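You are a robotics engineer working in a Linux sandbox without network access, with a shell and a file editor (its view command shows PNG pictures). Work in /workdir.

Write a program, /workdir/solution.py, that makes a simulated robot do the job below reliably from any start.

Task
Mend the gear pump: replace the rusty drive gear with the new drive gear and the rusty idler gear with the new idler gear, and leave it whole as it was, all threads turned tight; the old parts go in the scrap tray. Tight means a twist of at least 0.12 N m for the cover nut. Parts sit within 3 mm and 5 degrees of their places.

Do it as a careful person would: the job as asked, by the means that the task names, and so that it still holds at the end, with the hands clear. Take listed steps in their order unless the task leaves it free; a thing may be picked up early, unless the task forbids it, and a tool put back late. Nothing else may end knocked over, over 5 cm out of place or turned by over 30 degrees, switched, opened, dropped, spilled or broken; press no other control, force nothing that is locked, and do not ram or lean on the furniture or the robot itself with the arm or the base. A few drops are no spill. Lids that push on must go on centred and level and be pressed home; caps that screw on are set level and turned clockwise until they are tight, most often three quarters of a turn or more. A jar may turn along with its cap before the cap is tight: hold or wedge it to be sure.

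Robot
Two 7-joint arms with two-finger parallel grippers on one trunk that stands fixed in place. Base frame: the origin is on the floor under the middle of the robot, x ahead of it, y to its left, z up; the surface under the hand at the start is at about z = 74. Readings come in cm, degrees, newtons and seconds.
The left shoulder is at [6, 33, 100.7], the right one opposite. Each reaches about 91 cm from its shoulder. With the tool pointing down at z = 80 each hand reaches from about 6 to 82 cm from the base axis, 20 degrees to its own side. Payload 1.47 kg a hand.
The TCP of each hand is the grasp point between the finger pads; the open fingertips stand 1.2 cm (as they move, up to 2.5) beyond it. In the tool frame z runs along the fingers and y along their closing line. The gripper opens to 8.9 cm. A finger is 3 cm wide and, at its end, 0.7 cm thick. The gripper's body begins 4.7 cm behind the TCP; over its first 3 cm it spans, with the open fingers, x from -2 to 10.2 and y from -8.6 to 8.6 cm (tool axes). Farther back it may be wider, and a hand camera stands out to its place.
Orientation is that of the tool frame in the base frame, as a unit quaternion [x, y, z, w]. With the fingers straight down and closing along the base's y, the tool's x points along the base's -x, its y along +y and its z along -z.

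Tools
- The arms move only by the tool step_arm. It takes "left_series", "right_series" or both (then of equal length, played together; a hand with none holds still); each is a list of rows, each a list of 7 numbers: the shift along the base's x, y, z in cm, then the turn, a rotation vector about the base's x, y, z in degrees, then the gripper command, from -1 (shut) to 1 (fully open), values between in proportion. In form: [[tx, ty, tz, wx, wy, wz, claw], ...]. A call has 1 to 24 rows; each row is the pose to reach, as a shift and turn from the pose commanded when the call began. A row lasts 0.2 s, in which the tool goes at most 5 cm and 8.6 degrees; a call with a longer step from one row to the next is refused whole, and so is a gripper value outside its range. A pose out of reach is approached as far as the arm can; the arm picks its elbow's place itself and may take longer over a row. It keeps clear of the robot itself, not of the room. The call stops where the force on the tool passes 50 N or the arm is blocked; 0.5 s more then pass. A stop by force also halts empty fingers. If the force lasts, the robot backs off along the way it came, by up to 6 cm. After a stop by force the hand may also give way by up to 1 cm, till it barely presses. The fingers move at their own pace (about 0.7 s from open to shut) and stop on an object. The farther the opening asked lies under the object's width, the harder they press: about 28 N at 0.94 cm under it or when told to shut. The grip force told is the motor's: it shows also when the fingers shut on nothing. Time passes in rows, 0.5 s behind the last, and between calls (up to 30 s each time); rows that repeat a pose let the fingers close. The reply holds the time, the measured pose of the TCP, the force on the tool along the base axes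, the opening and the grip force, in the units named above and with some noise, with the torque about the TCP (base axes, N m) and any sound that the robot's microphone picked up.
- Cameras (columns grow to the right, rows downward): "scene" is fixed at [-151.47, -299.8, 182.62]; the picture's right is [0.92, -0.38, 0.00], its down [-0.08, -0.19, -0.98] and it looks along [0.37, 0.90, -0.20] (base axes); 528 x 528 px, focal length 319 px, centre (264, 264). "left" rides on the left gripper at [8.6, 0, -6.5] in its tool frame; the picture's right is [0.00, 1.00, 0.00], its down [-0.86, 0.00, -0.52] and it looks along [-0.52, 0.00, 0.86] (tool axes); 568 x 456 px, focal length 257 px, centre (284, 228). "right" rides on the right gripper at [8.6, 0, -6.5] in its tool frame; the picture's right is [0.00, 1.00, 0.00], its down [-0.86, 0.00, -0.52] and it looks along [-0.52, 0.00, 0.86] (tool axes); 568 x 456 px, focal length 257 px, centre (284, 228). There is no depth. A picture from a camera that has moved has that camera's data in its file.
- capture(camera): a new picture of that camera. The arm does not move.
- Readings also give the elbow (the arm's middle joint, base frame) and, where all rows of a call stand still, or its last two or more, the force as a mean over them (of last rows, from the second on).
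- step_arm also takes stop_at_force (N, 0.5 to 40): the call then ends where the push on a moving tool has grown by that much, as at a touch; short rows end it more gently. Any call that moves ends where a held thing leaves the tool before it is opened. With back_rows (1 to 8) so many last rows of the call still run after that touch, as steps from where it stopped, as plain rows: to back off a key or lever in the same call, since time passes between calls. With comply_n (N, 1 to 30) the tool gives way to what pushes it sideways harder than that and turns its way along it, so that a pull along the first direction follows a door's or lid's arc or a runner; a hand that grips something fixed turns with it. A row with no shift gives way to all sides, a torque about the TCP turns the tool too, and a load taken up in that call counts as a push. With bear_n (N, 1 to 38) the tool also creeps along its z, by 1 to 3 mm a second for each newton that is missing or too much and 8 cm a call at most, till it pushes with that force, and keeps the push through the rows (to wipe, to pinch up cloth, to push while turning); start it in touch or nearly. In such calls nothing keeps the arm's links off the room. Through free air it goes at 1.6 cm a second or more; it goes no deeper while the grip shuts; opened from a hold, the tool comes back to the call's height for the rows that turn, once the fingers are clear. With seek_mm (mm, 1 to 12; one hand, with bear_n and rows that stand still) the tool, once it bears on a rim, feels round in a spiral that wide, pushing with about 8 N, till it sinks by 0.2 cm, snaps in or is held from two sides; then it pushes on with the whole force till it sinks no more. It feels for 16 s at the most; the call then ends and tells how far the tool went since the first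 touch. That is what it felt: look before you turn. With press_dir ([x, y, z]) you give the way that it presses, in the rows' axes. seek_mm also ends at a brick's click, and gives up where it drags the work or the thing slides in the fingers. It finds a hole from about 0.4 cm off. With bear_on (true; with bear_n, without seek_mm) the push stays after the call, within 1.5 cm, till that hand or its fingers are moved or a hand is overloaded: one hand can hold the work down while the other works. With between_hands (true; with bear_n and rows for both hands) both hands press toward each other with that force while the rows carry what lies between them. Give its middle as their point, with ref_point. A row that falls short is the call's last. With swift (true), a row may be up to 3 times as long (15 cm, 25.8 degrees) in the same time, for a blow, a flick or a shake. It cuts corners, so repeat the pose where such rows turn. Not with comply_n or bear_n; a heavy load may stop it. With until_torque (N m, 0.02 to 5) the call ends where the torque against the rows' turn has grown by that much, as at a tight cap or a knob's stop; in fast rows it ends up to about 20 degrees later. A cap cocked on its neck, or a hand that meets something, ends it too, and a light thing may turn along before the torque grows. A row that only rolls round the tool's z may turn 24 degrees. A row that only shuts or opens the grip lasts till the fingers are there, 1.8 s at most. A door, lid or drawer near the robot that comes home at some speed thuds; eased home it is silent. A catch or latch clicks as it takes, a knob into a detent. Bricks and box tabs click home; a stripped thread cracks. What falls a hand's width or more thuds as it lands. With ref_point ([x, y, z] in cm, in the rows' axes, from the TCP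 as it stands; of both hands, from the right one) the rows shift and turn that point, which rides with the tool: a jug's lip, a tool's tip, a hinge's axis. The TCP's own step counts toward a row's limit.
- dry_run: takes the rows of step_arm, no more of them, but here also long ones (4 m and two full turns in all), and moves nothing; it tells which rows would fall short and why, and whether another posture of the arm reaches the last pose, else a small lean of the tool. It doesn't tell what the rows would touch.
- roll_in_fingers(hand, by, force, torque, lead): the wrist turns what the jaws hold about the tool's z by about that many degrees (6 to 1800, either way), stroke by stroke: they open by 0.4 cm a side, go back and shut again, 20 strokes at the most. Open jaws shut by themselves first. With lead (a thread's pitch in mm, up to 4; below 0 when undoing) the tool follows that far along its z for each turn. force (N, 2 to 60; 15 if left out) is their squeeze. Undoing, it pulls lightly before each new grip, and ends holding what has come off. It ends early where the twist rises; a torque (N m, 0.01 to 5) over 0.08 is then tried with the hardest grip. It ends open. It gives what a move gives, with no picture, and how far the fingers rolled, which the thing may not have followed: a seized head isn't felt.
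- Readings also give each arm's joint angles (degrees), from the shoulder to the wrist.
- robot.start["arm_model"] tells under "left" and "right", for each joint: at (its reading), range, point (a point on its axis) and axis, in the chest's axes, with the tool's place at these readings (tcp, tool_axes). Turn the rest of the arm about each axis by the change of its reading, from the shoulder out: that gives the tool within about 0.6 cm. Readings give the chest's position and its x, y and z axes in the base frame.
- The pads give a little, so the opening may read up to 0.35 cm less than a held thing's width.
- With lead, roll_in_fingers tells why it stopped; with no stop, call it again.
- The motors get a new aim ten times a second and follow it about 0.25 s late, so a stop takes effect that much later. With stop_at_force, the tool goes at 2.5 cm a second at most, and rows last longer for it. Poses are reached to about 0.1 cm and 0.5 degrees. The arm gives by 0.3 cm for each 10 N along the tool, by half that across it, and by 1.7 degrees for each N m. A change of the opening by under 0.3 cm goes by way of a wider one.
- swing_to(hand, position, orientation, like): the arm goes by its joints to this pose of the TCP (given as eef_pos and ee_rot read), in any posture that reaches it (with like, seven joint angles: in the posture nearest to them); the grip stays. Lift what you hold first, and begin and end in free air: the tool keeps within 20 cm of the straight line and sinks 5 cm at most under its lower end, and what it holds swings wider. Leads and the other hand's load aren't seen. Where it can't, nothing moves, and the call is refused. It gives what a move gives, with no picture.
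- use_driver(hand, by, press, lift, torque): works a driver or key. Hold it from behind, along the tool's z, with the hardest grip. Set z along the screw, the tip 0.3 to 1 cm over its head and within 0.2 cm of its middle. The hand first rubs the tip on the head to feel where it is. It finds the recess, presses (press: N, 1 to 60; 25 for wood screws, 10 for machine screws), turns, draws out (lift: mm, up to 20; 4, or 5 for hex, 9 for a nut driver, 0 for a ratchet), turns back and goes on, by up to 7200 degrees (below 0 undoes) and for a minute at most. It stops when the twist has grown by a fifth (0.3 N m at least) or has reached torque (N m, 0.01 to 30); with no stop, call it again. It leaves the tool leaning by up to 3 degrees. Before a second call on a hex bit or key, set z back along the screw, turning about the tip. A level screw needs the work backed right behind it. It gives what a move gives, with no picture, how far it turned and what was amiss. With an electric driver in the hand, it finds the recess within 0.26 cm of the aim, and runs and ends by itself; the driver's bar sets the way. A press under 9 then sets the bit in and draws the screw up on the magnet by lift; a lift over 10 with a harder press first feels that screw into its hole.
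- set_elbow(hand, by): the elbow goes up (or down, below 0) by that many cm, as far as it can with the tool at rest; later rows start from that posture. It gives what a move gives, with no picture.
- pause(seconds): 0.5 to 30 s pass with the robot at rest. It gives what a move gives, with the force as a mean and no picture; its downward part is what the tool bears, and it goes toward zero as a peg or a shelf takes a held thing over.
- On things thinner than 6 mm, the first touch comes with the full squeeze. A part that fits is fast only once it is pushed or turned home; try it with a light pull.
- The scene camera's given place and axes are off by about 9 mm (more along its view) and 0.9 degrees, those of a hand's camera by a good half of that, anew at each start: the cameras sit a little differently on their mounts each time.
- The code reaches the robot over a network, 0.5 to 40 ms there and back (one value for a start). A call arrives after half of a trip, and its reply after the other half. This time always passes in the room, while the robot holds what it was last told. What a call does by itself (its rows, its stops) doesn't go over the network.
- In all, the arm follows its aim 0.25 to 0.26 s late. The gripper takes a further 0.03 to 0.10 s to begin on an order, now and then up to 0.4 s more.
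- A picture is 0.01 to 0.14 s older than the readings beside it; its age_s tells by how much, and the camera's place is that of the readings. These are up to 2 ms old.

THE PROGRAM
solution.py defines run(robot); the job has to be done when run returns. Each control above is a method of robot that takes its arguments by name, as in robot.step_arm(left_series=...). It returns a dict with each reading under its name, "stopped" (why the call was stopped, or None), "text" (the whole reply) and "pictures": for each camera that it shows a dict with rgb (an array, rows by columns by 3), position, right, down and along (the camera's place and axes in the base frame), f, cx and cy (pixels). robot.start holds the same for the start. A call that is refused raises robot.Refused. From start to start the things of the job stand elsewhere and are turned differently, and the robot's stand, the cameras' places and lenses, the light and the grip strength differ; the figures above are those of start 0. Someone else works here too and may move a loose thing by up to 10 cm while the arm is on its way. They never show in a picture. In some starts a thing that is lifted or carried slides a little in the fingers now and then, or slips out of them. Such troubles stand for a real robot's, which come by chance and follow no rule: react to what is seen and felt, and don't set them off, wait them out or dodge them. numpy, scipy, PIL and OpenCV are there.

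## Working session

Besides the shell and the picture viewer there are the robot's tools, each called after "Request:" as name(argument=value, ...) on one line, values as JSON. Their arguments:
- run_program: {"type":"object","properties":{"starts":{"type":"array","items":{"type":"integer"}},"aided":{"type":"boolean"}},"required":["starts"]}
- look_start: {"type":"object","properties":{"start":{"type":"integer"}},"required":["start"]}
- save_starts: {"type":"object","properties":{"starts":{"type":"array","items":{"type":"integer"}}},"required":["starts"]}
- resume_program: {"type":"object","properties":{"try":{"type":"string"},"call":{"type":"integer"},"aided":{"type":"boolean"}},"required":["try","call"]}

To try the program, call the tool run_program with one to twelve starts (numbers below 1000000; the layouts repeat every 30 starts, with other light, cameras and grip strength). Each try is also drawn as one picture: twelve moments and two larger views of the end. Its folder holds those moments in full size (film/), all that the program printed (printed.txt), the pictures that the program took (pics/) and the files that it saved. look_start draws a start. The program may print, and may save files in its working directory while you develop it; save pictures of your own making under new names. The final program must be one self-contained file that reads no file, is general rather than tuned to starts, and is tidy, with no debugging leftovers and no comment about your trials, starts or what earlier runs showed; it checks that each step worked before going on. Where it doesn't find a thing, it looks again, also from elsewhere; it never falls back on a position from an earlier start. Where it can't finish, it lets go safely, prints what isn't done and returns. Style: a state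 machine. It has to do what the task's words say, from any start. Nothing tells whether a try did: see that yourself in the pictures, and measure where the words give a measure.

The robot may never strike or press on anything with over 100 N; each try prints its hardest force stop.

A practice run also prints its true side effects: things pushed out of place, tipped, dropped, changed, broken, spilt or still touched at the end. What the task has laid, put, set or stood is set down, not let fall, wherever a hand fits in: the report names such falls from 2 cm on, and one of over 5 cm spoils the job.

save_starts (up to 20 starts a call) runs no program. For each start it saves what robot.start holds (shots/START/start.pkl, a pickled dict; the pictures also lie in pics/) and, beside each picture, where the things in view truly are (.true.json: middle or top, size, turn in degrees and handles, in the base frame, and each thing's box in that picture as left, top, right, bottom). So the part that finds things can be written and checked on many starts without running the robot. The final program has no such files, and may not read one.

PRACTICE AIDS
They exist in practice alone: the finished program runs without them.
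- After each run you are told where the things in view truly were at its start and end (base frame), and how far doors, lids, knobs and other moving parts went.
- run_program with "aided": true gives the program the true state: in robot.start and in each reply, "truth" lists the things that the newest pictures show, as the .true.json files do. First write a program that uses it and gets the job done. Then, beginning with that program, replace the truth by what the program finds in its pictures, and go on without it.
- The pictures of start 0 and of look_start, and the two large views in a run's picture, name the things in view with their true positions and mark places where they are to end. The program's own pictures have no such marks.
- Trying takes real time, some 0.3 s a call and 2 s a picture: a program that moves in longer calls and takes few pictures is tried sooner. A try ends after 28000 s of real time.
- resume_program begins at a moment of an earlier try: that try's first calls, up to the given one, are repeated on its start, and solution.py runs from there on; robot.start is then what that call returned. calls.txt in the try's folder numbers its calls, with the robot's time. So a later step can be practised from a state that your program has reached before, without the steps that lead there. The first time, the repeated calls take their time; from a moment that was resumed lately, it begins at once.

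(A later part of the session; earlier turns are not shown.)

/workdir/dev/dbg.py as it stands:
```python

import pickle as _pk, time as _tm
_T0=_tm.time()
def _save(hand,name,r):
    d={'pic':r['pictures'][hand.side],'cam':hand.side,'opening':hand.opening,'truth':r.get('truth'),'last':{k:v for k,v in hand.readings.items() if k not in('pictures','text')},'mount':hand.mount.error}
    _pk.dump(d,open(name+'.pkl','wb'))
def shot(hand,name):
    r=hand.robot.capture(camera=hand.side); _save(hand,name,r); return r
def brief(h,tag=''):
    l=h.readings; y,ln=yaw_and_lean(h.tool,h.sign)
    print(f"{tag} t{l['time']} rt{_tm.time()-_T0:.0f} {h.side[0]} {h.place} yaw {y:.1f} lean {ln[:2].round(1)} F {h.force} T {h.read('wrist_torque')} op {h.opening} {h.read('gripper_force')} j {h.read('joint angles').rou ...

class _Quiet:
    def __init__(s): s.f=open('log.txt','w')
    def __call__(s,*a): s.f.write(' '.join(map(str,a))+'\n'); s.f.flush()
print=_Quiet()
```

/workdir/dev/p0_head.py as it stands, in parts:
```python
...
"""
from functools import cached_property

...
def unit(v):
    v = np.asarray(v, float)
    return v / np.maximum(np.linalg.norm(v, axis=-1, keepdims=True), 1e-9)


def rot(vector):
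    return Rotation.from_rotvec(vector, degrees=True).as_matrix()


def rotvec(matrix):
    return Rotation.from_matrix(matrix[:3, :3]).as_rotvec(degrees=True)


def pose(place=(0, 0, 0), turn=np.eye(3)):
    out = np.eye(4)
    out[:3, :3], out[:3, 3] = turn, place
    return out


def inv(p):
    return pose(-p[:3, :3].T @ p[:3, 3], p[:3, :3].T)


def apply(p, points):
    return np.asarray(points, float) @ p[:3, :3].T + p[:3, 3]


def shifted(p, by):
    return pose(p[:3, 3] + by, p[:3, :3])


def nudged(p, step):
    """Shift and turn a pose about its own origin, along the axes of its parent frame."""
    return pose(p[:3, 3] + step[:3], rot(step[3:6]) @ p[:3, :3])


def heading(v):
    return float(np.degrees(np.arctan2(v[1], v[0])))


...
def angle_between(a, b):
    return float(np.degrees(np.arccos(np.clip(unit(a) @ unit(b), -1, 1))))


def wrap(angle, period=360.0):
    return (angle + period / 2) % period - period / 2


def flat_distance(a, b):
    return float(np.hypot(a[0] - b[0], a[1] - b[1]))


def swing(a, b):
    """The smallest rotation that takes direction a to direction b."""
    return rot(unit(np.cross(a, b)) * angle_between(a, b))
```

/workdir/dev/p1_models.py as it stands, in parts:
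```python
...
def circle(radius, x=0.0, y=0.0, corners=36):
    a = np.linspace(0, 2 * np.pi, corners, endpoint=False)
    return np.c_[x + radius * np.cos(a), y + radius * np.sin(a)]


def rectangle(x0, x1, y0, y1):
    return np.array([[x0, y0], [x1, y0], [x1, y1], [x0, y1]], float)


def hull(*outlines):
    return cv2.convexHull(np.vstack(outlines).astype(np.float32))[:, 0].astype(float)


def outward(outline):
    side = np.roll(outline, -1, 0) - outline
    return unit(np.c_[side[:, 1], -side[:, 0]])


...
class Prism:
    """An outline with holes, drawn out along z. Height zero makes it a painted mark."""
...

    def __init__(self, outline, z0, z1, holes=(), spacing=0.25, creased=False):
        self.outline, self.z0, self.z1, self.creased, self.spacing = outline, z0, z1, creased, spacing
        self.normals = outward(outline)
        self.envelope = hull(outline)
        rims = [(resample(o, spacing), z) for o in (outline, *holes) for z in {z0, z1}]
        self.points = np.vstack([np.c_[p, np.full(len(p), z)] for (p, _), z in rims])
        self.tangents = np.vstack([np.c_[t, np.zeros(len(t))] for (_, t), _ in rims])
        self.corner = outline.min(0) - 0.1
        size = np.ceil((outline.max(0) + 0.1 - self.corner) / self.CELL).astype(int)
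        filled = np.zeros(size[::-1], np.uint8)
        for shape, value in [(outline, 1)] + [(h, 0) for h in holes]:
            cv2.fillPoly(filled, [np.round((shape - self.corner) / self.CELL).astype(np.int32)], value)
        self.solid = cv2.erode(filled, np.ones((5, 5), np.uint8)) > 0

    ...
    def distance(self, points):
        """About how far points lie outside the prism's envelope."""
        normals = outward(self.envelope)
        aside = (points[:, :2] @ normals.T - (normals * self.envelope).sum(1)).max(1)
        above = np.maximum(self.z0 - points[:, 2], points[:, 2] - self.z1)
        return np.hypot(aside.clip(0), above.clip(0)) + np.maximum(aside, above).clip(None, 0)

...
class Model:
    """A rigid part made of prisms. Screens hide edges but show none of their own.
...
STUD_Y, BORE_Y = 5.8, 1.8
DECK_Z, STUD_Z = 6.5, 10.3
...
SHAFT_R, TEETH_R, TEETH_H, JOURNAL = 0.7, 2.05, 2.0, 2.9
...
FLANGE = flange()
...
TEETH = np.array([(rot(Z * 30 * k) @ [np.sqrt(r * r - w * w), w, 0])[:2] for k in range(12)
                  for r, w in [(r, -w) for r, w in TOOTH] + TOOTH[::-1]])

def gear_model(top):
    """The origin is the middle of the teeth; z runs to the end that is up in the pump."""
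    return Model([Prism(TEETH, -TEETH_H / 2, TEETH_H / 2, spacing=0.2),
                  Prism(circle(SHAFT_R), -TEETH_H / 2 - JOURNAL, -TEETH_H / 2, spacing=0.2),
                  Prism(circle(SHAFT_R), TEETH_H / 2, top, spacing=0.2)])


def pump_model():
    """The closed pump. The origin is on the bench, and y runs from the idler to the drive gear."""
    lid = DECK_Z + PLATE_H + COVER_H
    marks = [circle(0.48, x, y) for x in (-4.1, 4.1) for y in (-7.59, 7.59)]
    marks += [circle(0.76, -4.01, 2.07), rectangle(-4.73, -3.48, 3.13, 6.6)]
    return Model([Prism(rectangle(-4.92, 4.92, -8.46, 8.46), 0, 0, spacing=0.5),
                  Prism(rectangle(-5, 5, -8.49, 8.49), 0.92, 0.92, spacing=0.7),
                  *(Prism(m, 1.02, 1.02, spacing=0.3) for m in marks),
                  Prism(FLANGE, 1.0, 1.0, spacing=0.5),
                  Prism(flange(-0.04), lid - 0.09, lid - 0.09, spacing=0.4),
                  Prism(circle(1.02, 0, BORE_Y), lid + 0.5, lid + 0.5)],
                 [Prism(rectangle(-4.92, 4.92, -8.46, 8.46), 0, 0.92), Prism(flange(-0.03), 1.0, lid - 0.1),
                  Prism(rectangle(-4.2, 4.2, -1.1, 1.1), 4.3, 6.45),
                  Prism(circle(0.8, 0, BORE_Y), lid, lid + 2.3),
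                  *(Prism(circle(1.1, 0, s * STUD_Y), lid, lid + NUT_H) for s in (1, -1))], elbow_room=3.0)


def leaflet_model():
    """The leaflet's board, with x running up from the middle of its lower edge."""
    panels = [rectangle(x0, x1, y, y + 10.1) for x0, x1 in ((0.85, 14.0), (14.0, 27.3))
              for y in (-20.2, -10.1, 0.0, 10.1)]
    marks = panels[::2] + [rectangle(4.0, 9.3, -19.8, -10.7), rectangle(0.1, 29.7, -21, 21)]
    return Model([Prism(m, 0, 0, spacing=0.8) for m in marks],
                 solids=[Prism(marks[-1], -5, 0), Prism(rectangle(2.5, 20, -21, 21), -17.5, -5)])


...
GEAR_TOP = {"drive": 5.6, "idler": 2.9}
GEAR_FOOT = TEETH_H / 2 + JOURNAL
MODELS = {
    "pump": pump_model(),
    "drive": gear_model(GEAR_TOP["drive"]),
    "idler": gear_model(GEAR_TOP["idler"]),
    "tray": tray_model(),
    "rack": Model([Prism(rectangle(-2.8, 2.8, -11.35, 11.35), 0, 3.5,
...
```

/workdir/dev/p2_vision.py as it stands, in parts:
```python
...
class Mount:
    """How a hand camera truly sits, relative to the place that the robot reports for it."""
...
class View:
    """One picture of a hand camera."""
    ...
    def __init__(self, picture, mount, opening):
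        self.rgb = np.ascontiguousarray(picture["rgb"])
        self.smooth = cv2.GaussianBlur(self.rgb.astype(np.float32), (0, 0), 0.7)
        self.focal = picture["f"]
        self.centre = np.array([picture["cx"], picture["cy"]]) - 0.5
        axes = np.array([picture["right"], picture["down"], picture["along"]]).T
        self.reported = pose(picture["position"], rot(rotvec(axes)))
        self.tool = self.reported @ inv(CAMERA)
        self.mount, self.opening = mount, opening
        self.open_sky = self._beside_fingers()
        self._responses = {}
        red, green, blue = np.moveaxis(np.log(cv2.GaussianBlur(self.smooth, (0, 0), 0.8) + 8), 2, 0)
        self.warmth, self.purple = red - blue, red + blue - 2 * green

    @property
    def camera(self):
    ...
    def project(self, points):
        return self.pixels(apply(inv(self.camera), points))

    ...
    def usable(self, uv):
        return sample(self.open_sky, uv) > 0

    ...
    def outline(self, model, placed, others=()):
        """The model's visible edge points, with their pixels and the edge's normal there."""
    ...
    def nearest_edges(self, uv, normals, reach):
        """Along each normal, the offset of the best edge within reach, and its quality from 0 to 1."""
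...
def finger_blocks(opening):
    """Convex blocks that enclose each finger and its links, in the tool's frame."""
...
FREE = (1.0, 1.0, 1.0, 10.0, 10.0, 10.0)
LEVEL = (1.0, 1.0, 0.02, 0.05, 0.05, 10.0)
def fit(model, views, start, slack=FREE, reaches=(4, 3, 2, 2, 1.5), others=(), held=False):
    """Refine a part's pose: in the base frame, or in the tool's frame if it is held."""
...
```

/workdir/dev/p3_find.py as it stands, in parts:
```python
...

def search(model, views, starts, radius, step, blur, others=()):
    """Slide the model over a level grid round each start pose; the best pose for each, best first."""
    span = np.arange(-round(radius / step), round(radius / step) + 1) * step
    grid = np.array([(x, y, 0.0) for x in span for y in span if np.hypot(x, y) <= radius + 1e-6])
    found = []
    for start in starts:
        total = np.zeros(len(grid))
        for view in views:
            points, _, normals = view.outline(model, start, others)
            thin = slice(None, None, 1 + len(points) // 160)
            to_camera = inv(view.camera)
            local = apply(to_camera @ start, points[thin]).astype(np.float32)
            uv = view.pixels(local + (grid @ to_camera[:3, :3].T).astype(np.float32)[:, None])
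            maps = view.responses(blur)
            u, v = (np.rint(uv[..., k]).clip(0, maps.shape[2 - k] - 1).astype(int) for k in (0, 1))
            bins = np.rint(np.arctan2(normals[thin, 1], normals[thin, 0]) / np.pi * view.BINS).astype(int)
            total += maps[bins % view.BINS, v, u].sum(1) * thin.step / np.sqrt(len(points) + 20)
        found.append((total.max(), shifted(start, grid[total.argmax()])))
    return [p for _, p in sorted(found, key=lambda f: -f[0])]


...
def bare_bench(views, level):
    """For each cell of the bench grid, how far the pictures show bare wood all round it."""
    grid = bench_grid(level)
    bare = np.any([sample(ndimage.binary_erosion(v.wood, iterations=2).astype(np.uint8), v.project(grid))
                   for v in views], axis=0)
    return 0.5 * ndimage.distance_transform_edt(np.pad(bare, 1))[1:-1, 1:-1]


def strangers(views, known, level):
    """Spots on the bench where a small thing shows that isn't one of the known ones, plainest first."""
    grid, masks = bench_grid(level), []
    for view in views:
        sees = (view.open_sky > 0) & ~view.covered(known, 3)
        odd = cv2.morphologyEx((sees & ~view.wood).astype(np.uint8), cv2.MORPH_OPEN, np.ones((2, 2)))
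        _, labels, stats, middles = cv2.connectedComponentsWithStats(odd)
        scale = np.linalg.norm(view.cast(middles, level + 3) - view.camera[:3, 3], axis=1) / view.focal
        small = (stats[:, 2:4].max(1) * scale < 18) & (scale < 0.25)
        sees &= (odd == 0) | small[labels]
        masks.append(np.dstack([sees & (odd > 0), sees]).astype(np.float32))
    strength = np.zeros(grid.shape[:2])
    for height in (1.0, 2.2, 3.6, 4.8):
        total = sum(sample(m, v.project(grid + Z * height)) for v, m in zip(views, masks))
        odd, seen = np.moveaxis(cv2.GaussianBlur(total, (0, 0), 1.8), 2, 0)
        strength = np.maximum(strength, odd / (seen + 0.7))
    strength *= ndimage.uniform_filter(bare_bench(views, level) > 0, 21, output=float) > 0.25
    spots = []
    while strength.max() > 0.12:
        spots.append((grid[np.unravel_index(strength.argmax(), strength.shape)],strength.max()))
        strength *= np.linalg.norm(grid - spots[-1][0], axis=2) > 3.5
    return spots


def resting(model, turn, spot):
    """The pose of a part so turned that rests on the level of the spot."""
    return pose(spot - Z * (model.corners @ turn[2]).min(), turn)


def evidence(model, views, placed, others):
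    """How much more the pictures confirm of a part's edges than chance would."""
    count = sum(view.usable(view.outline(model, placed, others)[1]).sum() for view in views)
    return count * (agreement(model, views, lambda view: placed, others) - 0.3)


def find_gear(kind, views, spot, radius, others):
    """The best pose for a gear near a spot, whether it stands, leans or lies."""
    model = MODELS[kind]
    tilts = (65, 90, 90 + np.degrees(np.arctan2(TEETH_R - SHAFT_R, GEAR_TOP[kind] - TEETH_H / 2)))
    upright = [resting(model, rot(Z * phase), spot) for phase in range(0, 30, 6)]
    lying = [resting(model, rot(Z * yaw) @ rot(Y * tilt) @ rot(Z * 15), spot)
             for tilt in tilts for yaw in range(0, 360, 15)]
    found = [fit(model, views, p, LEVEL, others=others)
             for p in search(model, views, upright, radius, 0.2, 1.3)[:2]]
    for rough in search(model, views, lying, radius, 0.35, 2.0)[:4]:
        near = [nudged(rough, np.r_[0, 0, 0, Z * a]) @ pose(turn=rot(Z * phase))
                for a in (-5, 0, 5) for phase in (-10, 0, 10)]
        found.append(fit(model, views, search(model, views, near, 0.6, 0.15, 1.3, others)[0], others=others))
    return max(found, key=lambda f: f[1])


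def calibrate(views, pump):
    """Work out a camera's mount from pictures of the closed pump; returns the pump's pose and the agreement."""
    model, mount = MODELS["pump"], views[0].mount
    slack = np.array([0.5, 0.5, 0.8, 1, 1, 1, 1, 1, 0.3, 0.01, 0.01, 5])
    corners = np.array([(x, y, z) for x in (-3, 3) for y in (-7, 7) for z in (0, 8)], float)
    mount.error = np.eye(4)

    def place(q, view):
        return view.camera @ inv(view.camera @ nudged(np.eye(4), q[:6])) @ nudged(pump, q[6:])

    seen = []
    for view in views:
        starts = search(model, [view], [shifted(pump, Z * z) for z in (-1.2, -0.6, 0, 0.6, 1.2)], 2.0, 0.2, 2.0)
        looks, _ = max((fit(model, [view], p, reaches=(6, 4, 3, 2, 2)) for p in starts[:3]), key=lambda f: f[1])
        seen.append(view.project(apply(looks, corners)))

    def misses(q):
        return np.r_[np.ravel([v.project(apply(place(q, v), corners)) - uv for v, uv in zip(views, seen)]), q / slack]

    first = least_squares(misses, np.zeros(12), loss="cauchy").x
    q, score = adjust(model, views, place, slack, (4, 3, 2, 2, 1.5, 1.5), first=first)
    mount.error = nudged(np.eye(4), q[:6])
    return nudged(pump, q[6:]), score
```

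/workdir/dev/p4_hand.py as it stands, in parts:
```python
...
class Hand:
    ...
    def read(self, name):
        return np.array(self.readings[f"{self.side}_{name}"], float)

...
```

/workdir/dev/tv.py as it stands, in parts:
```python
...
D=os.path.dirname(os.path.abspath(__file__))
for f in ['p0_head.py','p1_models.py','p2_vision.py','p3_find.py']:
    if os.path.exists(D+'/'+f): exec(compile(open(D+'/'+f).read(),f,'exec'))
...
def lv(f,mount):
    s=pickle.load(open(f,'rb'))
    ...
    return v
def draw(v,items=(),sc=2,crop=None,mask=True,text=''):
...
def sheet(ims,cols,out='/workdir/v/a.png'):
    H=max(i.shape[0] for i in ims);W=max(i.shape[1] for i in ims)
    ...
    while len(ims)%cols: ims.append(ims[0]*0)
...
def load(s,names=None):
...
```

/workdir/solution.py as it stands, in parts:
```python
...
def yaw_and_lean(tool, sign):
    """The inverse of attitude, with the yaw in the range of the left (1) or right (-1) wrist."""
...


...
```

View /workdir/v/a.png

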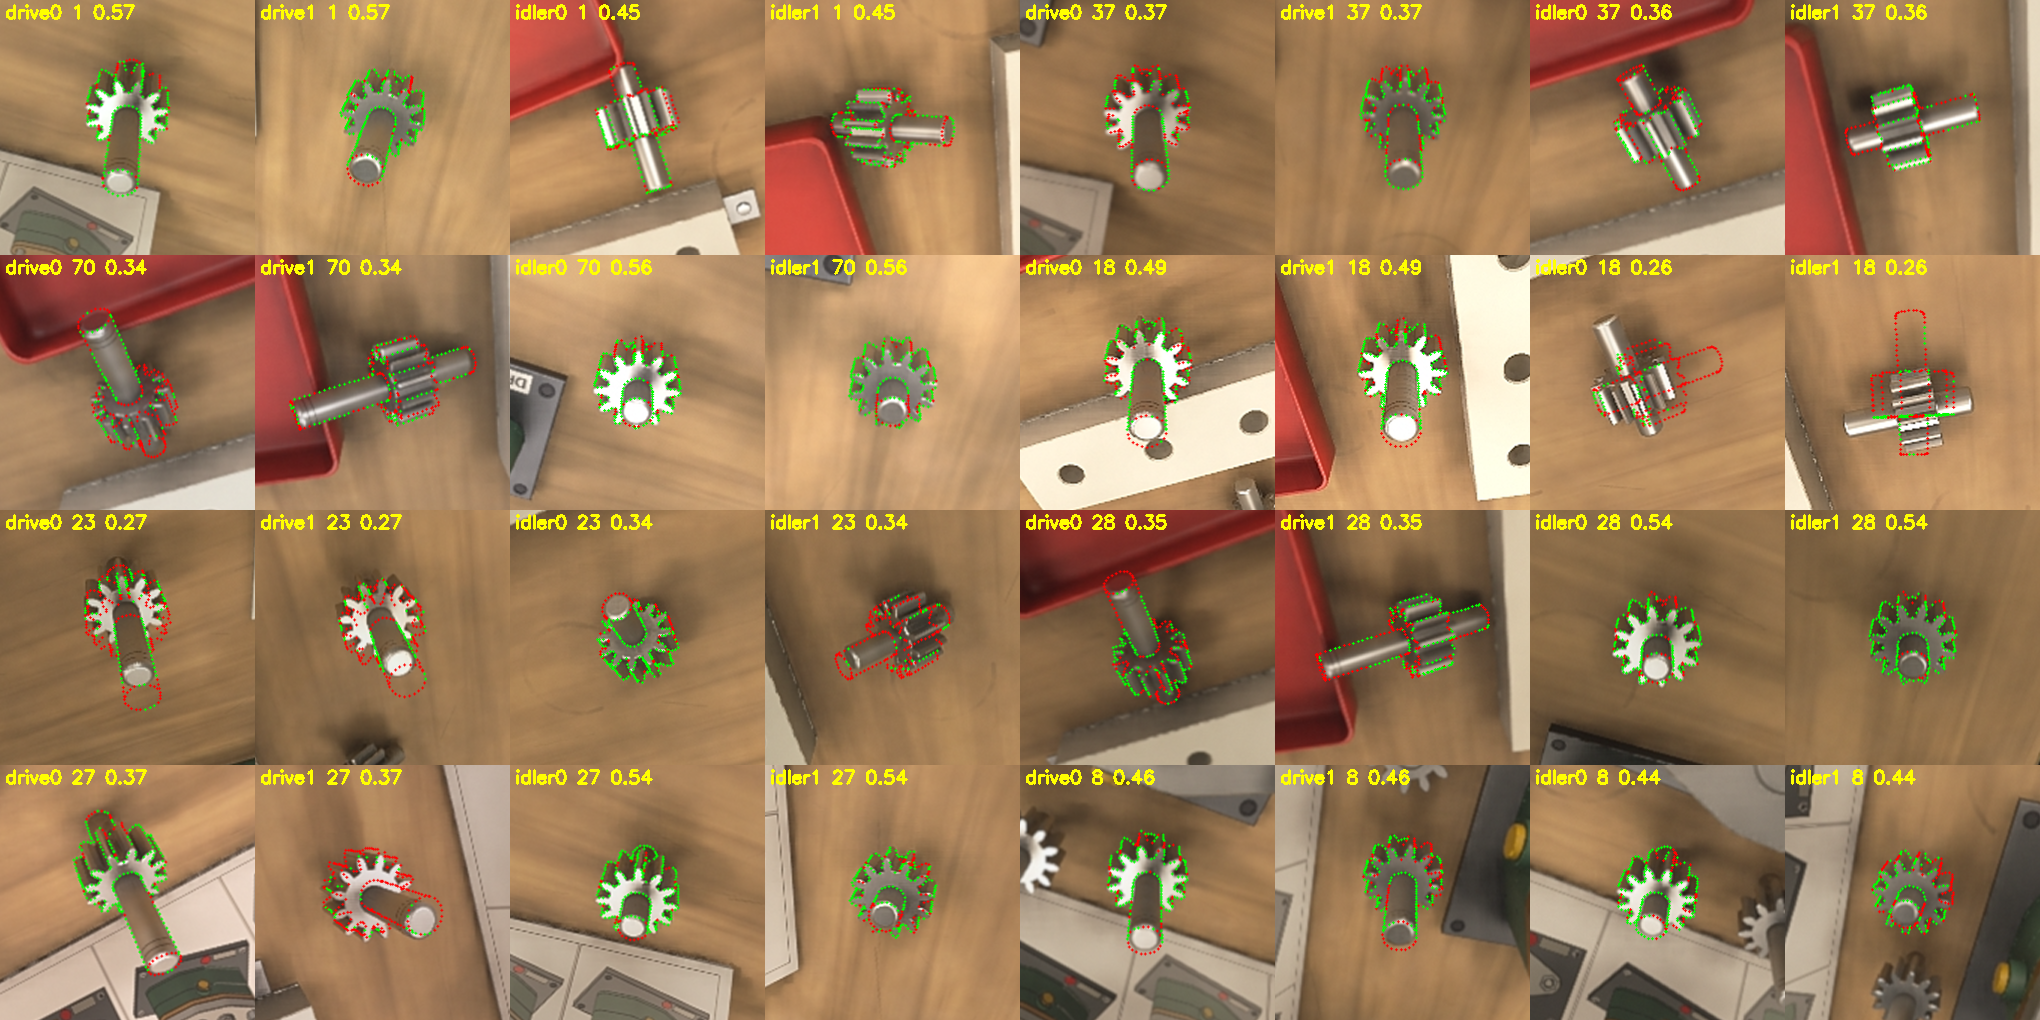

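```bash
cd /workdir/dev; python3 - <<'E'
s=open('p3_find.py').read()
i=s.index('    strength *= ndimage.uniform_filter'); j=s.index('def resting')
s=s[:i]+'''    regions, _ = ndimage.label(bare_bench(views, level) > 1.0)
    cells = np.argwhere(regions == 1 + np.bincount(regions.ravel(), minlength=2)[1:].argmax())
    strength *= cv2.fillConvexPoly(np.zeros(regions.shape, np.uint8), hull(cells[:, ::-1]).astype(np.int32), 1)
    peaks = np.argwhere((strength == ndimage.maximum_filter(strength, 13)) & (strength > 0.15))
    spots = []
    for i, j in sorted(peaks, key=lambda p: -strength[tuple(p)]):
        if all(flat_distance(grid[i, j], s[0]) > 3 for s in spots):
            spots.append((grid[i, j],strength[i,j]))
    return spots


'''+s[j:]
s=s.replace("odd / (seen + 0.7)","odd / (seen + 1.5)")
i=s.index('def evidence'); j=s.index('def calibrate')
s=s[:i]+'''def evidence(model, views, placed, others):
    """How much more the pictures confirm of a part's edges than chance would."""
    total = 0.0
    for view in views:
        _, uv, normals = view.outline(model, placed, others)
        offset, quality = view.nearest_edges(uv, normals, 2.5)
        total += (quality * np.exp(-0.5 * (offset / 1.3) ** 2) - 0.3 * view.usable(uv)).sum()
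    return total


def find_gear(views, spot, radius, others):
    """Search a gear near a spot, standing, leaning or lying. For each kind: pose, agreement and evidence."""
    core, turned_over = MODELS["gear"], pose(turn=rot(Y * 180))
    standing = [pose(spot + Z * GEAR_FOOT, rot(Z * phase)) for phase in range(0, 30, 6)]
    lying = [pose(spot + Z * height, rot(Z * yaw) @ rot(Y * tilt) @ rot(Z * 15))
             for tilt, height, end in ((58, 2.2, 360), (73, 2.2, 360), (90, 2.0, 180)) for yaw in range(0, end, 15)]
    found = [fit(core, views, p, LEVEL, others=others) for p in search(core, views, standing, radius, 0.2, 1.3)[:2]]
    for rough in search(core, views, lying, radius, 0.3, 1.6)[:8]:
        near = [nudged(rough, np.r_[0, 0, 0, Z * a]) @ pose(turn=rot(Z * phase))
                for a in (-5, 0, 5) for phase in (-10, 0, 10)]
        found.append(fit(core, views, search(core, views, near, 0.6, 0.15, 1.3, others)[0], others=others))
    best = max(found, key=lambda f: f[1])[0]
    stands = best[2, 2] > 0.99
    result = {}
    for kind in GEAR_TOP:
        ways = [fit(MODELS[kind], views, p, LEVEL if stands else FREE, (2, 2, 1.5), others)
                for p in ([best] if stands else [best, best @ turned_over])]
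        result[kind] = max(((p, score, evidence(MODELS[kind], views, p, others)) for p, score in ways),
                           key=lambda way: way[2])
    return result


'''+s[j:]
open('p3_find.py','w').write(s)
s=open('p1_models.py').read()
i=s.index('def gear_model'); j=s.index('def pump_model')
s=s[:i]+'''def gear_model(foot, top, ends=True):
    """The origin is the middle of the teeth; z runs to the end that is up in the pump."""
    shafts = [Prism(circle(SHAFT_R), z0, z1, spacing=0.2, rims=rims)
              for z0, z1, rims in ((0.1 - foot, -TEETH_H / 2, [1]), (TEETH_H / 2, top - 0.1, [0]))]
    tips = [Prism(circle(SHAFT_R - 0.05), z, z, spacing=0.2) for z in (0.05 - foot, top - 0.05) if ends]
    return Model([Prism(TEETH, -TEETH_H / 2, TEETH_H / 2, spacing=0.2), *shafts, *tips])


'''+s[j:]
s=s.replace("spacing=0.25, creased=False):","spacing=0.25, creased=False, rims=(0, 1)):")
s=s.replace("for o in (outline, *holes) for z in {z0, z1}]","for o in (outline, *holes) for z in {(z0, z1)[k] for k in rims}]")
s=s.replace('''    "drive": gear_model(GEAR_TOP["drive"]),
    "idler": gear_model(GEAR_TOP["idler"]),
''','''    "drive": gear_model(GEAR_FOOT, GEAR_TOP["drive"]),
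    "idler": gear_model(GEAR_FOOT, GEAR_TOP["idler"]),
    "gear": gear_model(GEAR_TOP["idler"], GEAR_TOP["idler"], ends=False),
''')
open('p1_models.py','w').write(s)
s=open('p2_vision.py').read()
s=s.replace('''        self.warmth, self.purple = red - blue, red + blue - 2 * green
''','''        self.warmth, self.purple = red - blue, red + blue - 2 * green
        self.smooth *= 160 / max(np.percentile(self.smooth[..., 1][self.open_sky > 0], 70), 60)
''')
open('p2_vision.py','w').write(s)
E
cat > t6.py <<'E'
from tv import *
ims=[]
for s in [1,37,70,18,23,28,27,8]:
    V,T=load(s); K,_=pickle.load(open(f'k{s}.pkl','rb'))
    known=[(MODELS[n],P) for n,P in K.items()]
    W=[V[n] for n in ('sL','sR','L0','L1','L2','L3','R0','R1','R2','R3')]
    S=strangers(W,known,74); print(s,[(p[:2].tolist(),round(float(w),2)) for p,w in S])
    for kind in ('drive','idler'):
        g=T[f'new {kind} gear']; print('  true',kind,g['centre'],g['tilt'],g['yaw'])
        p=min((p for p,w in S),key=lambda p:flat_distance(p,g['centre']))
        U=[v for n,v in V.items() if n.startswith(kind)]
        t=time.time(); R=find_gear(U,p,2.0,known)
        for k2,(P,sc,ev) in R.items():
            off=(GEAR_TOP[k2]-GEAR_FOOT)/2
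            print('     ',k2,apply(P,[0,0,off]),'tilt %.0f az %.0f'%(angle_between(P[:3,2],Z),heading(P[:3,2])),'ph %.1f'%(wrap(heading(P[:3,0])-g['yaw'],30)),'%.2f %.0f'%(sc,ev),round(time.time()-t,1))
            if k2==kind: ims+=[draw(v,[(MODELS[k2],P)],1.5,crop=170,text=f'{s} {sc:.2f}') for v in U[:2]]
sheet(ims,8)
E
python3 t6.py
```

```text
1 [([58.5, 1.0], 0.78), ([76.0, 27.0], 0.69), ([39.0, 53.5], 0.25), ([36.0, 29.5], 0.2)]
  true drive [75.1, 26.7, 78.7] 0 -117.0
      drive [75.128 26.656 78.769] tilt 0 az -158 ph -0.1 0.59 185 1.4
      idler [75.131 26.657 77.419] tilt 0 az -0 ph -0.1 0.54 150 1.4
  true idler [59.2, 1.0, 76.5] 118 -1.0
      drive [58.064  1.    75.834] tilt 118 az 179 ph 0.9 0.47 202 2.2
      idler [59.261  0.976 76.476] tilt 118 az 179 ph 0.7 0.48 208 2.2
37 [([54.0, -24.5], 0.78), ([61.0, 13.5], 0.68), ([32.0, -45.5], 0.54), ([93.5, 26.5], 0.32), ([30.5, 40.0], 0.29)]
  true drive [61.2, 13.1, 78.7] 0 68.0
      drive [61.128 13.159 78.763] tilt 0 az 59 ph 1.1 0.39 100 1.3
      idler [61.121 13.146 77.409] tilt 0 az 103 ph 0.8 0.34 66 1.3
  true idler [54.6, -24.4, 76.1] 90 96.0
      drive [ 53.255 -24.623  75.662] tilt 90 az -173 ph 1.8 0.35 94 2.0
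      idler [ 54.605 -24.462  75.664] tilt 90 az -173 ph 10.8 0.38 115 2.0
70 [([43.0, 20.5], 0.73), ([50.5, -21.5], 0.7), ([27.0, -33.5], 0.51), ([92.5, 36.0], 0.4), ([27.5, 51.5], 0.39), ([26.5, 17.0], 0.15)]
  true drive [49.2, -22.0, 76.7] 64 -97.0
      drive [ 49.23  -21.941  76.521] tilt 65 az 178 ph 14.5 0.45 187 2.0
      idler [ 50.462 -21.986  75.962] tilt 66 az 178 ph -14.9 0.41 145 2.1
  true idler [43.2, 20.5, 77.4] 0 -162.0
      drive [43.197 20.488 78.755] tilt 0 az -122 ph 0.9 0.51 214 2.0
      idler [43.197 20.489 77.404] tilt 0 az -129 ph 0.9 0.57 257 2.0
18 [([68.0, -16.0], 0.71), ([52.0, -18.5], 0.59), ([26.5, -36.5], 0.4), ([52.5, -36.5], 0.2)]
  true drive [52.3, -18.9, 78.7] 0 111.0
      drive [ 52.215 -18.924  78.72 ] tilt 0 az -150 ph 0.6 0.51 243 1.9
      idler [ 52.211 -18.922  77.369] tilt 0 az 128 ph 0.5 0.48 210 1.9
  true idler [67.1, -16.1, 76.1] 90 92.0
      drive [ 68.328 -16.19   75.906] tilt 90 az 2 ph 1.2 0.49 142 1.3
      idler [ 66.981 -16.245  75.909] tilt 90 az 2 ph 1.4 0.54 166 1.3
23 [([71.5, -8.0], 0.67), ([68.0, -20.5], 0.61), ([26.5, 53.0], 0.4), ([26.0, -26.0], 0.37), ([84.0, -15.0], 0.22), ([66.0, -39.5], 0.19), ([79.0, -18.0], 0.18)]
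  true drive [71.0, -7.9, 78.7] 0 -13.0
      drive [70.361 -7.792 78.747] tilt 0 az -120 ph 1.6 0.24 14 0.9
      idler [70.359 -7.783 77.397] tilt 0 az -126 ph 1.8 0.23 10 0.9
  true idler [68.4, -20.9, 76.4] 125 156.0
      drive [ 69.257 -20.691  74.88 ] tilt 127 az 3 ph -11.6 0.35 75 1.0
      idler [ 68.179 -20.75   75.684] tilt 127 az 2 ph -11.3 0.39 90 1.0
28 [([46.5, -30.5], 0.76), ([31.5, -6.0], 0.7), ([23.0, 33.5], 0.5), ([21.5, 42.0], 0.4)]
  true drive [45.1, -30.7, 76.5] 67 -99.0
      drive [ 45.128 -30.692  76.385] tilt 67 az 177 ph 11.2 0.39 129 2.1
      idler [ 46.371 -30.75   75.86 ] tilt 67 az 177 ph 11.3 0.39 113 2.1
  true idler [31.2, -5.9, 77.4] 0 -63.0
      drive [31.208 -5.867 78.794] tilt 0 az -148 ph 0.1 0.52 232 2.0
      idler [31.208 -5.866 77.445] tilt 0 az 169 ph 0.0 0.58 275 2.0
27 [([74.0, 16.5], 0.74), ([75.5, -1.5], 0.66), ([36.5, 53.5], 0.32)]
  true drive [74.8, -1.1, 78.7] 0 127.0
      drive [74.934 -1.277 78.745] tilt 0 az -117 ph -0.2 0.43 102 1.3
      idler [74.935 -1.272 77.395] tilt 0 az -115 ph -0.2 0.40 82 1.3
  true idler [73.8, 16.8, 77.4] 0 47.0
      drive [73.839 16.741 78.728] tilt 0 az 173 ph -0.4 0.50 155 1.3
      idler [73.837 16.74  77.377] tilt 0 az 178 ph -0.4 0.55 173 1.3
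8 [([69.5, 12.0], 0.73), ([70.5, 5.5], 0.7), ([36.0, -38.0], 0.29), ([36.0, -43.5], 0.28)]
  true drive [69.5, 11.9, 78.7] 0 -150.0
      drive [69.479 11.86  78.72 ] tilt 0 az -123 ph -0.9 0.49 139 1.3
      idler [69.477 11.861 77.373] tilt 0 az -134 ph -0.9 0.44 106 1.3
  true idler [70.4, 5.4, 77.4] 0 -178.0
      drive [70.367  5.317 78.722] tilt 0 az -145 ph -0.6 0.41 97 1.3
      idler [70.365  5.316 77.373] tilt 0 az -139 ph -0.5 0.46 122 1.3
```

```bash
cd /workdir/dev; cat > p4_hand.py <<'E'

# ------------------------------------------------------------------- motion

DOWN = np.diag([-1.0, 1.0, -1.0])
FULL_OPENING = 8.9
ARM_LENGTH, WRIST_BACK, WRIST_ASIDE = 64.8, 24.7, 7.6


class Trouble(Exception):
    """A step did not work out; the state machine looks again and decides what to do."""


def leaning(toward, angle):
    """The rotation vector that points the fingers so many degrees toward a level direction."""
    return np.cross(unit([toward[0], toward[1], 0.0]), Z) * angle


def backed(tool, distance):
    return shifted(tool, -distance * tool[:3, 2])


@lru_cache(maxsize=None)
def hand_points(opening):
    """Points all over the fingers, the gripper's body, its camera and the wrist, in the tool's frame."""
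    shares = np.array([0.25, 0.5, 0.75, 1.0])[:, None, None, None]
    fingers = [(block[:, None] * shares + block[None] * (1 - shares)).reshape(-1, 3) for block in finger_blocks(opening)]
    span = 6.3 + 0.26 * opening
    body = np.mgrid[-2:2:3j, -span:span:11j, -7.7:-4.7:2j].reshape(3, -1).T
    camera = np.mgrid[3:10.4:6j, -2.6:2.6:4j, -10:-4.7:3j].reshape(3, -1).T
    wrist = np.array([(x, y, z) for x, y in circle(5.3, corners=16) for z in np.arange(-9, -27, -2.5)])
    points = np.vstack([*fingers, body, camera, wrist])
    return points[np.unique(np.round(points / 0.45), axis=0, return_index=True)[1]]


class Hand:
    """One arm with its gripper and camera.

    Its twist is the roll of the tool from the middle of the wrist's range, where the camera
    points away from the shoulder.
    """

    def __init__(self, robot, side, readings):
        self.robot, self.side, self.readings = robot, side, readings
        self.sign = 1 if side == "left" else -1
        self.shoulder = np.array([6.0, 33.0 * self.sign, 0.0]) + readings["chest position"]
        self.mount = Mount()
        self.aim, self.asked, self.settled = self.tool, self.opening, True
        self.part = None

    def read(self, name):
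        return np.array(self.readings[f"{self.side}_{name}"], float)

    @property
    def tool(self):
        return pose(self.read("eef_pos"), Rotation.from_quat(self.read("ee_rot")).as_matrix())

    @property
    def opening(self):
        return float(self.read("opening"))

    @property
    def force(self):
        """The force on the tool, as a mean where the last call gave one."""
        return self.read("mean force" if f"{self.side}_mean force" in self.readings else "contact_force")

    def note(self, reply):
        self.readings.clear()
        self.readings.update(reply)

    def rest(self):
        if not self.settled:
            self.note(self.robot.pause(seconds=0.5))
            self.settled = True

    def look(self):
        self.rest()
        return View(self.robot.capture(camera=self.side)["pictures"][self.side], self.mount, self.opening)

    def posed(self, place, twist, lean=(0, 0, 0)):
        """The tool at a place with a twist, leaning from straight down by a level rotation vector."""
        return pose(place, rot(lean) @ rot(Z * (heading(place - self.shoulder) + 180 + twist)) @ DOWN)

    def twist_and_lean(self, tool):
        lean = swing(-Z, tool[:3, 2])
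        yaw = heading((lean.T @ tool[:3, :3] @ DOWN)[:, 0])
        return wrap(yaw - 180 - heading(tool[:3, 3] - self.shoulder)), rotvec(lean)

    def spare_reach(self, tool):
        """How much farther the arm could stretch at this pose."""
        axis, out = tool[:3, 2], tool[:3, 3] - WRIST_BACK * tool[:3, 2] - self.shoulder
        return ARM_LENGTH - np.linalg.norm(out - WRIST_ASIDE * unit(out - (out @ axis) * axis))

    def path(self, *stations):
        """Poses a row apart along straight lines between stations, with the wrist within its range."""
        poses = []
        for start, goal in zip(stations, stations[1:]):
            (twist0, lean0), (twist1, lean1) = self.twist_and_lean(start), self.twist_and_lean(goal)
            if np.linalg.norm(rotvec(goal @ inv(start))) < 20:
                twist1 = twist0 + wrap(twist1 - twist0)
            shift = goal[:3, 3] - start[:3, 3]
            for count in range(1, 200):
                leg = [self.posed(start[:3, 3] + shift * f, twist0 + (twist1 - twist0) * f, lean0 + (lean1 - lean0) * f)
                       for f in np.arange(count + 1) / count]
                if np.linalg.norm(shift) / count < 4.5 and abs(twist1 - twist0) / count < 30 and all(
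                        np.linalg.norm(rotvec(b @ inv(a))) < 8 for a, b in zip(leg, leg[1:])):
                    break
            poses += leg[1:]
        return poses

    def rows(self, poses, openings=None):
        rows, turn = [], np.zeros(3)
        for p, opening in zip(poses, openings or [self.asked] * len(poses)):
            short = rotvec(p @ inv(self.aim))
            turn = min(short, short - 360 * unit(short), key=lambda t: np.linalg.norm(t - turn))
            claw = np.clip(2 * opening / FULL_OPENING - 1, -1, 1)
            rows.append([float(v) for v in (*(p[:3, 3] - self.aim[:3, 3]), *turn, claw)])
        return rows

    def miss(self, goal):
        return np.linalg.norm(goal[:3, 3] - self.tool[:3, 3]), np.linalg.norm(rotvec(goal @ inv(self.tool)))

    def send(self, poses, openings=None, **options):
        """Play up to 24 poses as rows; returns why the call was stopped, or None."""
        reply = self.robot.step_arm(**{f"{self.side}_series": self.rows(poses, openings)}, **options)
        self.note(reply)
        self.asked = openings[-1] if openings else self.asked
        off, askew = self.miss(poses[-1])
        astray = reply["stopped"] or off > 0.7 or askew > 3 or "bear_n" in options
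        self.aim = self.tool if astray else poses[-1]
        self.settled = len(poses) > 2 and all(np.allclose(p, poses[-1]) for p in poses[-3:]) and not astray
        return reply["stopped"]

    def can_follow(self, poses):
        sparse = poses[::-1][::1 + len(poses) // 24][::-1]
        return "every row is in reach" in self.robot.dry_run(**{f"{self.side}_series": self.rows(sparse)})

    def move(self, *stations, opening=None, settle=False):
        """Go along straight lines through free air."""
        self.asked = self.asked if opening is None else opening
        poses = self.path(self.aim, *stations) + [stations[-1]] * (2 * settle)
        while poses:
            batch, poses = poses[:24], poses[24:]
            stopped = self.send(batch)
            off, askew = self.miss(batch[-1])
            if stopped or off > 0.9 or askew > 4:
                raise Trouble(f"the {self.side} hand fell {off:.1f} cm and {askew:.0f} degrees short ({stopped})")

    def trim(self, goal, within=0.04):
        """Correct what little lies between the tool and a pose."""
        for _ in range(4):
            self.rest()
            off, askew = self.miss(goal)
            if off < within and askew < 0.4:
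                break
            self.aim = self.tool
            self.move(goal, settle=True)

    def untangle(self, goal):
        """Go to a pose high in free air by the joints, into the plain elbow-up posture."""
        like = [-self.sign * heading(goal[:3, 3] - self.shoulder), 15, 0, 100, 0, 70,
                self.sign * self.twist_and_lean(goal)[0]]
        try:
            self.note(self.robot.swing_to(hand=self.side, position=goal[:3, 3].tolist(), like=[float(j) for j in like],
                                          orientation=Rotation.from_matrix(goal[:3, :3]).as_quat().tolist()))
            self.settled = False
            self.rest()
            self.aim = self.tool
        except self.robot.Refused:
            self.move(goal)

    def feel(self, shift, force, pace=0.15):
        """Go slowly by a shift, pace cm a row; returns whether something was touched on the way."""
        start, count = self.aim, int(np.ceil(np.linalg.norm(shift) / pace))
        poses = [shifted(start, np.multiply(shift, k / count)) for k in range(1, count + 1)]
        return any(self.send(poses[k:k + 24], stop_at_force=force) for k in range(0, count, 24))

    def set_fingers(self, opening):
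        self.send([self.aim] * 3, [opening] * 3)
E
python3 - <<'E'
s=open('p0_head.py').read()
s=s.replace("from functools import cached_property","from functools import cached_property, lru_cache")
open('p0_head.py','w').write(s)
s=open('p1_models.py').read()
s=s.replace('''def leaflet_model():''','''def body_model():
    """The pump without its loose parts."""
    pockets = [circle(2.2, 0, s * BORE_Y) for s in (1, -1)]
    return Model([Prism(FLANGE, DECK_Z - TEETH_H, DECK_Z, pockets)],
                 [Prism(FLANGE, 1.0, DECK_Z - TEETH_H), Prism(rectangle(-5, 5, -8.5, 8.5), 0, 1.0),
                  Prism(rectangle(-4.2, 4.2, -1.1, 1.1), 4.3, 6.45),
                  *(Prism(circle(0.5, 0, s * STUD_Y), DECK_Z, STUD_Z) for s in (1, -1))])


def leaflet_model():''')
s=s.replace('''    "pump": pump_model(),
''','''    "pump": pump_model(),
    "body": body_model(),
''')
s=s.replace('''        self.envelope = hull(outline)
''','''        self.envelope = cv2.approxPolyDP(hull(outline).astype(np.float32), 0.04, True)[:, 0].astype(float)
        self.facets = outward(self.envelope)
''')
s=s.replace('''        normals = outward(self.envelope)
        aside = (points[:, :2] @ normals.T - (normals * self.envelope).sum(1)).max(1)
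''','''        aside = (points[:, :2] @ self.facets.T - (self.facets * self.envelope).sum(1)).max(1)
''')
open('p1_models.py','w').write(s)
s=open('p3_find.py').read()
s=s.replace('''def search(model, views, starts, radius, step, blur, others=()):
    """Slide the model over a level grid round each start pose; the best pose for each, best first."""
    span = np.arange(-round(radius / step), round(radius / step) + 1) * step
    grid = np.array([(x, y, 0.0) for x in span for y in span if np.hypot(x, y) <= radius + 1e-6])
''','''def search(model, views, starts, radius, step, blur, others=(), plane=(X, Y)):
    """Slide the model over a grid round each start pose; the best pose for each, best first."""
    span = np.arange(-round(radius / step), round(radius / step) + 1) * step
    grid = np.array([(x, y) for x in span for y in span if np.hypot(x, y) <= radius + 1e-6]) @ np.array(plane)
''')
s=s.replace("flat_distance(grid[i, j], s[0]) > 3","flat_distance(grid[i, j], s) > 3").replace("spots.append((grid[i, j],strength[i,j]))","spots.append(grid[i, j])")
open('p3_find.py','w').write(s)
E
python3 - <<'E'
import cv2
from tv import *
v=lv('../runs/009_start27/h4.pkl',Mount()); w=lv('../runs/009_start27/h5.pkl',Mount())
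exec(open('p4_hand.py').read())
ims=[]
for a,b,op in ((v,w,4.1),(lv('../runs/009_start27/h0.pkl',Mount()),lv('../runs/009_start27/h1.pkl',Mount()),4.1),(lv('../runs/009_start27/h2.pkl',Mount()),lv('../runs/009_start27/h3.pkl',Mount()),4.1)):
    im=draw(a,sc=1.2,mask=False)
    for p in a.project(apply(b.tool,hand_points(op))): cv2.circle(im,tuple((p*1.2).astype(int).tolist()),1,(0,255,0),-1)
    ims.append(im)
print(len(hand_points(4.1)))
sheet(ims,3)
E
```

```text
718
```

View /workdir/v/a.png

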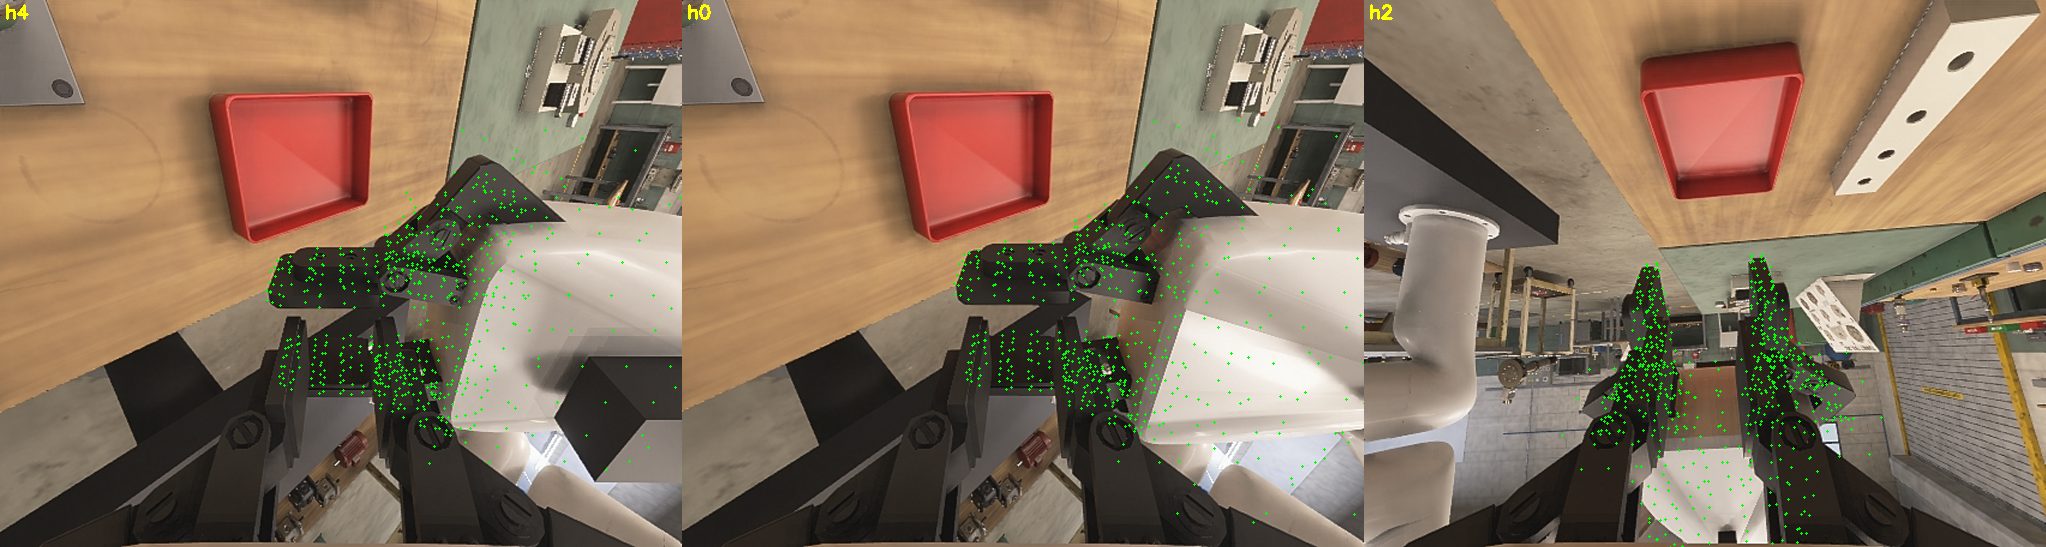

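```bash
cd /workdir/dev; python3 - <<'E'
s=open('dbg.py').read()
s=s.replace("y,ln=yaw_and_lean(h.tool,h.sign)","y,ln=h.twist_and_lean(h.tool)").replace("{h.place} yaw","{h.tool[:3,3]} tw")
s=s.replace("    r=hand.robot.capture(camera=hand.side); _save","    hand.rest(); r=hand.robot.capture(camera=hand.side); _save")
open('dbg.py','w').write(s)
E
cat > e6.py <<'E'
def run(robot):
    rd=dict(robot.start); L=Hand(robot,'left',rd); R=Hand(robot,'right',rd)
    p=np.array([48,-18,92.])
    R.untangle(R.posed(p,0)); brief(R,'untangle')
    L.untangle(L.posed(np.array([48,14,100.]),0)); brief(L,'untangle')
    L.move(pose([48,8,100],rot(leaning([0,-1,0],62))@rot(Z*270)@DOWN)); brief(L)
    for i,y in enumerate((-180,-90,-270,-135)):
        g=pose(p,rot(Z*y)@DOWN); R.move(g,opening=[8.9,8.9,1.4,1.4][i]); brief(R,'moved'); R.rest(); brief(R,'rest'); R.trim(g); brief(R,'trim')
        shot(L,f'l{i}'); shot(R,f'r{i}')
    print(R.can_follow(R.path(R.aim,pose([90,-10,90],DOWN))),R.can_follow(R.path(R.aim,R.posed(np.array([60,-30,90.]),-100))))
E
cat p0_head.py p1_models.py p2_vision.py p3_find.py p4_hand.py dbg.py e6.py > ../solution.py
```

```text
(no output)
```

Request:
run_program(starts=[0], aided=true)

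```text
start 0: the program ran to its end; ended at 42 s after 34 calls; force stops 0; side effects: none; picture: runs/010_start0/film.png
truly, at the start (base frame, cm): new drive gear middle [67.2, -10.0, 78.7], turned 68.0 degrees; new idler gear middle [64.3, 8.7, 77.4], turned -139.0 degrees; wear plate middle [51.0, 3.5, 80.9], turned -90.0 degrees; pump cover middle [51.0, 3.5, 82.4], turned -90.0 degrees; cover nut middle [51.0, 9.3, 83.7], turned -90.0 degrees; cover nut middle [51.0, -2.3, 83.7], turned -90.0 degrees; rusty drive gear middle [51.0, 5.3, 80.3], turned -90.0 degrees; scrap top [40.0, -22.5, 74.4], turned -90.0 degrees; scrap tray middle [40.0, -22.5, 75.7], turned -90.0 degrees
truly, at the end (base frame, cm): new drive gear middle [67.2, -10.0, 78.7], turned 68.0 degrees; pump cover middle [51.0, 3.5, 82.4], turned -90.0 degrees; cover nut middle [51.0, -2.3, 83.7], turned -90.0 degrees; scrap top [40.0, -22.5, 74.4], turned -90.0 degrees; scrap tray middle [40.0, -22.5, 75.7], turned -90.0 degrees; leaflet middle [81.7, 2.3, 87.3], turned -89.0 degrees
```

```bash
cd /workdir/dev; cat ../runs/010_start0/log.txt | sed 's/ F \[.*op / op /' | cut -c1-260; python3 - <<'E'
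from tv import *
exec(open('p4_hand.py').read())
ims=[]; m=Mount(); m.error=nudged(np.eye(4),np.array([-0.005,0.096,-0.139,-0.143,-0.113,-0.248]))
for i in range(4):
    a=lv(f'../runs/010_start0/l{i}.pkl',m); b=lv(f'../runs/010_start0/r{i}.pkl',Mount())
    im=draw(a,sc=1.6,mask=False)
    for p in a.project(apply(b.tool,hand_points(b.opening))): cv2.circle(im,tuple((p*1.6).astype(int).tolist()),1,(0,255,0),-1)
    ims.append(im)
sheet(ims,2)
E
```

```text
untangle t4.5 rt5 r [ 48.01 -17.97  92.  ] tw -0.1 lean [ 0.1 -0.1] op 8.86 0.0 j [ 27  -1  -8 127   0  54   0] 
untangle t8.9 rt11 l [ 48.01  13.99 100.  ] tw 0.1 lean [ 0.1 -0.2] op 8.89 0.0 j [ 34  -3 -10 115  -1  68   1] 
 t12.8 rt15 l [ 48.1    8.03 100.11] tw 120.7 lean [-62.1   0.1] op 8.89 0.0 j [ 26  -2 -18 130  71  67  58] 
moved t14.0 rt16 r [ 47.98 -18.03  92.02] tw -19.5 lean [-0.2  0.1] op 8.86 0.1 j [ 27  -1  -7 126   0  55  20] 
rest t15.0 rt18 r [ 48.   -18.02  92.03] tw -19.3 lean [-0.2 -0. ] op 8.86 0.1 j [ 27  -1  -7 126   0  55  20] 
trim t16.1 rt19 r [ 48.   -18.02  92.03] tw -19.9 lean [-0.2  0. ] op 8.86 0.1 j [ 27  -1  -7 126   0  55  20] 
moved t20.1 rt26 r [ 47.96 -18.02  91.95] tw 70.2 lean [-0.  -0.2] op 8.86 0.0 j [ 27  -2  -7 127   0  55 -70] 
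rest t21.1 rt28 r [ 47.97 -18.02  91.95] tw 70.2 lean [ 0.1 -0.1] op 8.86 0.1 j [ 27  -2  -7 127   0  55 -70] 
trim t25.6 rt32 r [ 47.97 -18.04  92.  ] tw 70.2 lean [-0.  -0.2] op 8.86 0.1 j [ 27  -2  -7 127   0  55 -70] 
moved t30.7 rt40 r [ 47.96 -18.1   91.93] tw -109.7 lean [-0.  -0.2] op 1.43 0.0 j [ 22  -2  -3 127   0  54 110] 
rest t31.7 rt41 r [ 47.96 -18.11  91.94] tw -109.5 lean [-0.1 -0.2] op 1.43 0.0 j [ 22  -2  -3 127   0  54 110] 
trim t32.9 rt43 r [ 48.   -18.01  92.03] tw -109.6 lean [ 0.1 -0.2] op 1.43 0.1 j [ 22  -2  -3 127   0  55 110] 
moved t36.8 rt49 r [ 47.99 -17.85  92.09] tw 25.1 lean [ 0.  -0.4] op 1.43 0.1 j [ 23  -2  -3 127   0  54 -25] 
rest t37.8 rt50 r [ 48.   -17.85  92.08] tw 24.8 lean [ 0.  -0.4] op 1.43 0.1 j [ 23  -2  -3 127   0  54 -25] 
trim t42.3 rt55 r [ 47.97 -18.09  92.  ] tw 25.6 lean [ 0.3 -0. ] op 1.43 0.0 j [ 22  -2  -3 127   0  55 -26] 
False True
```

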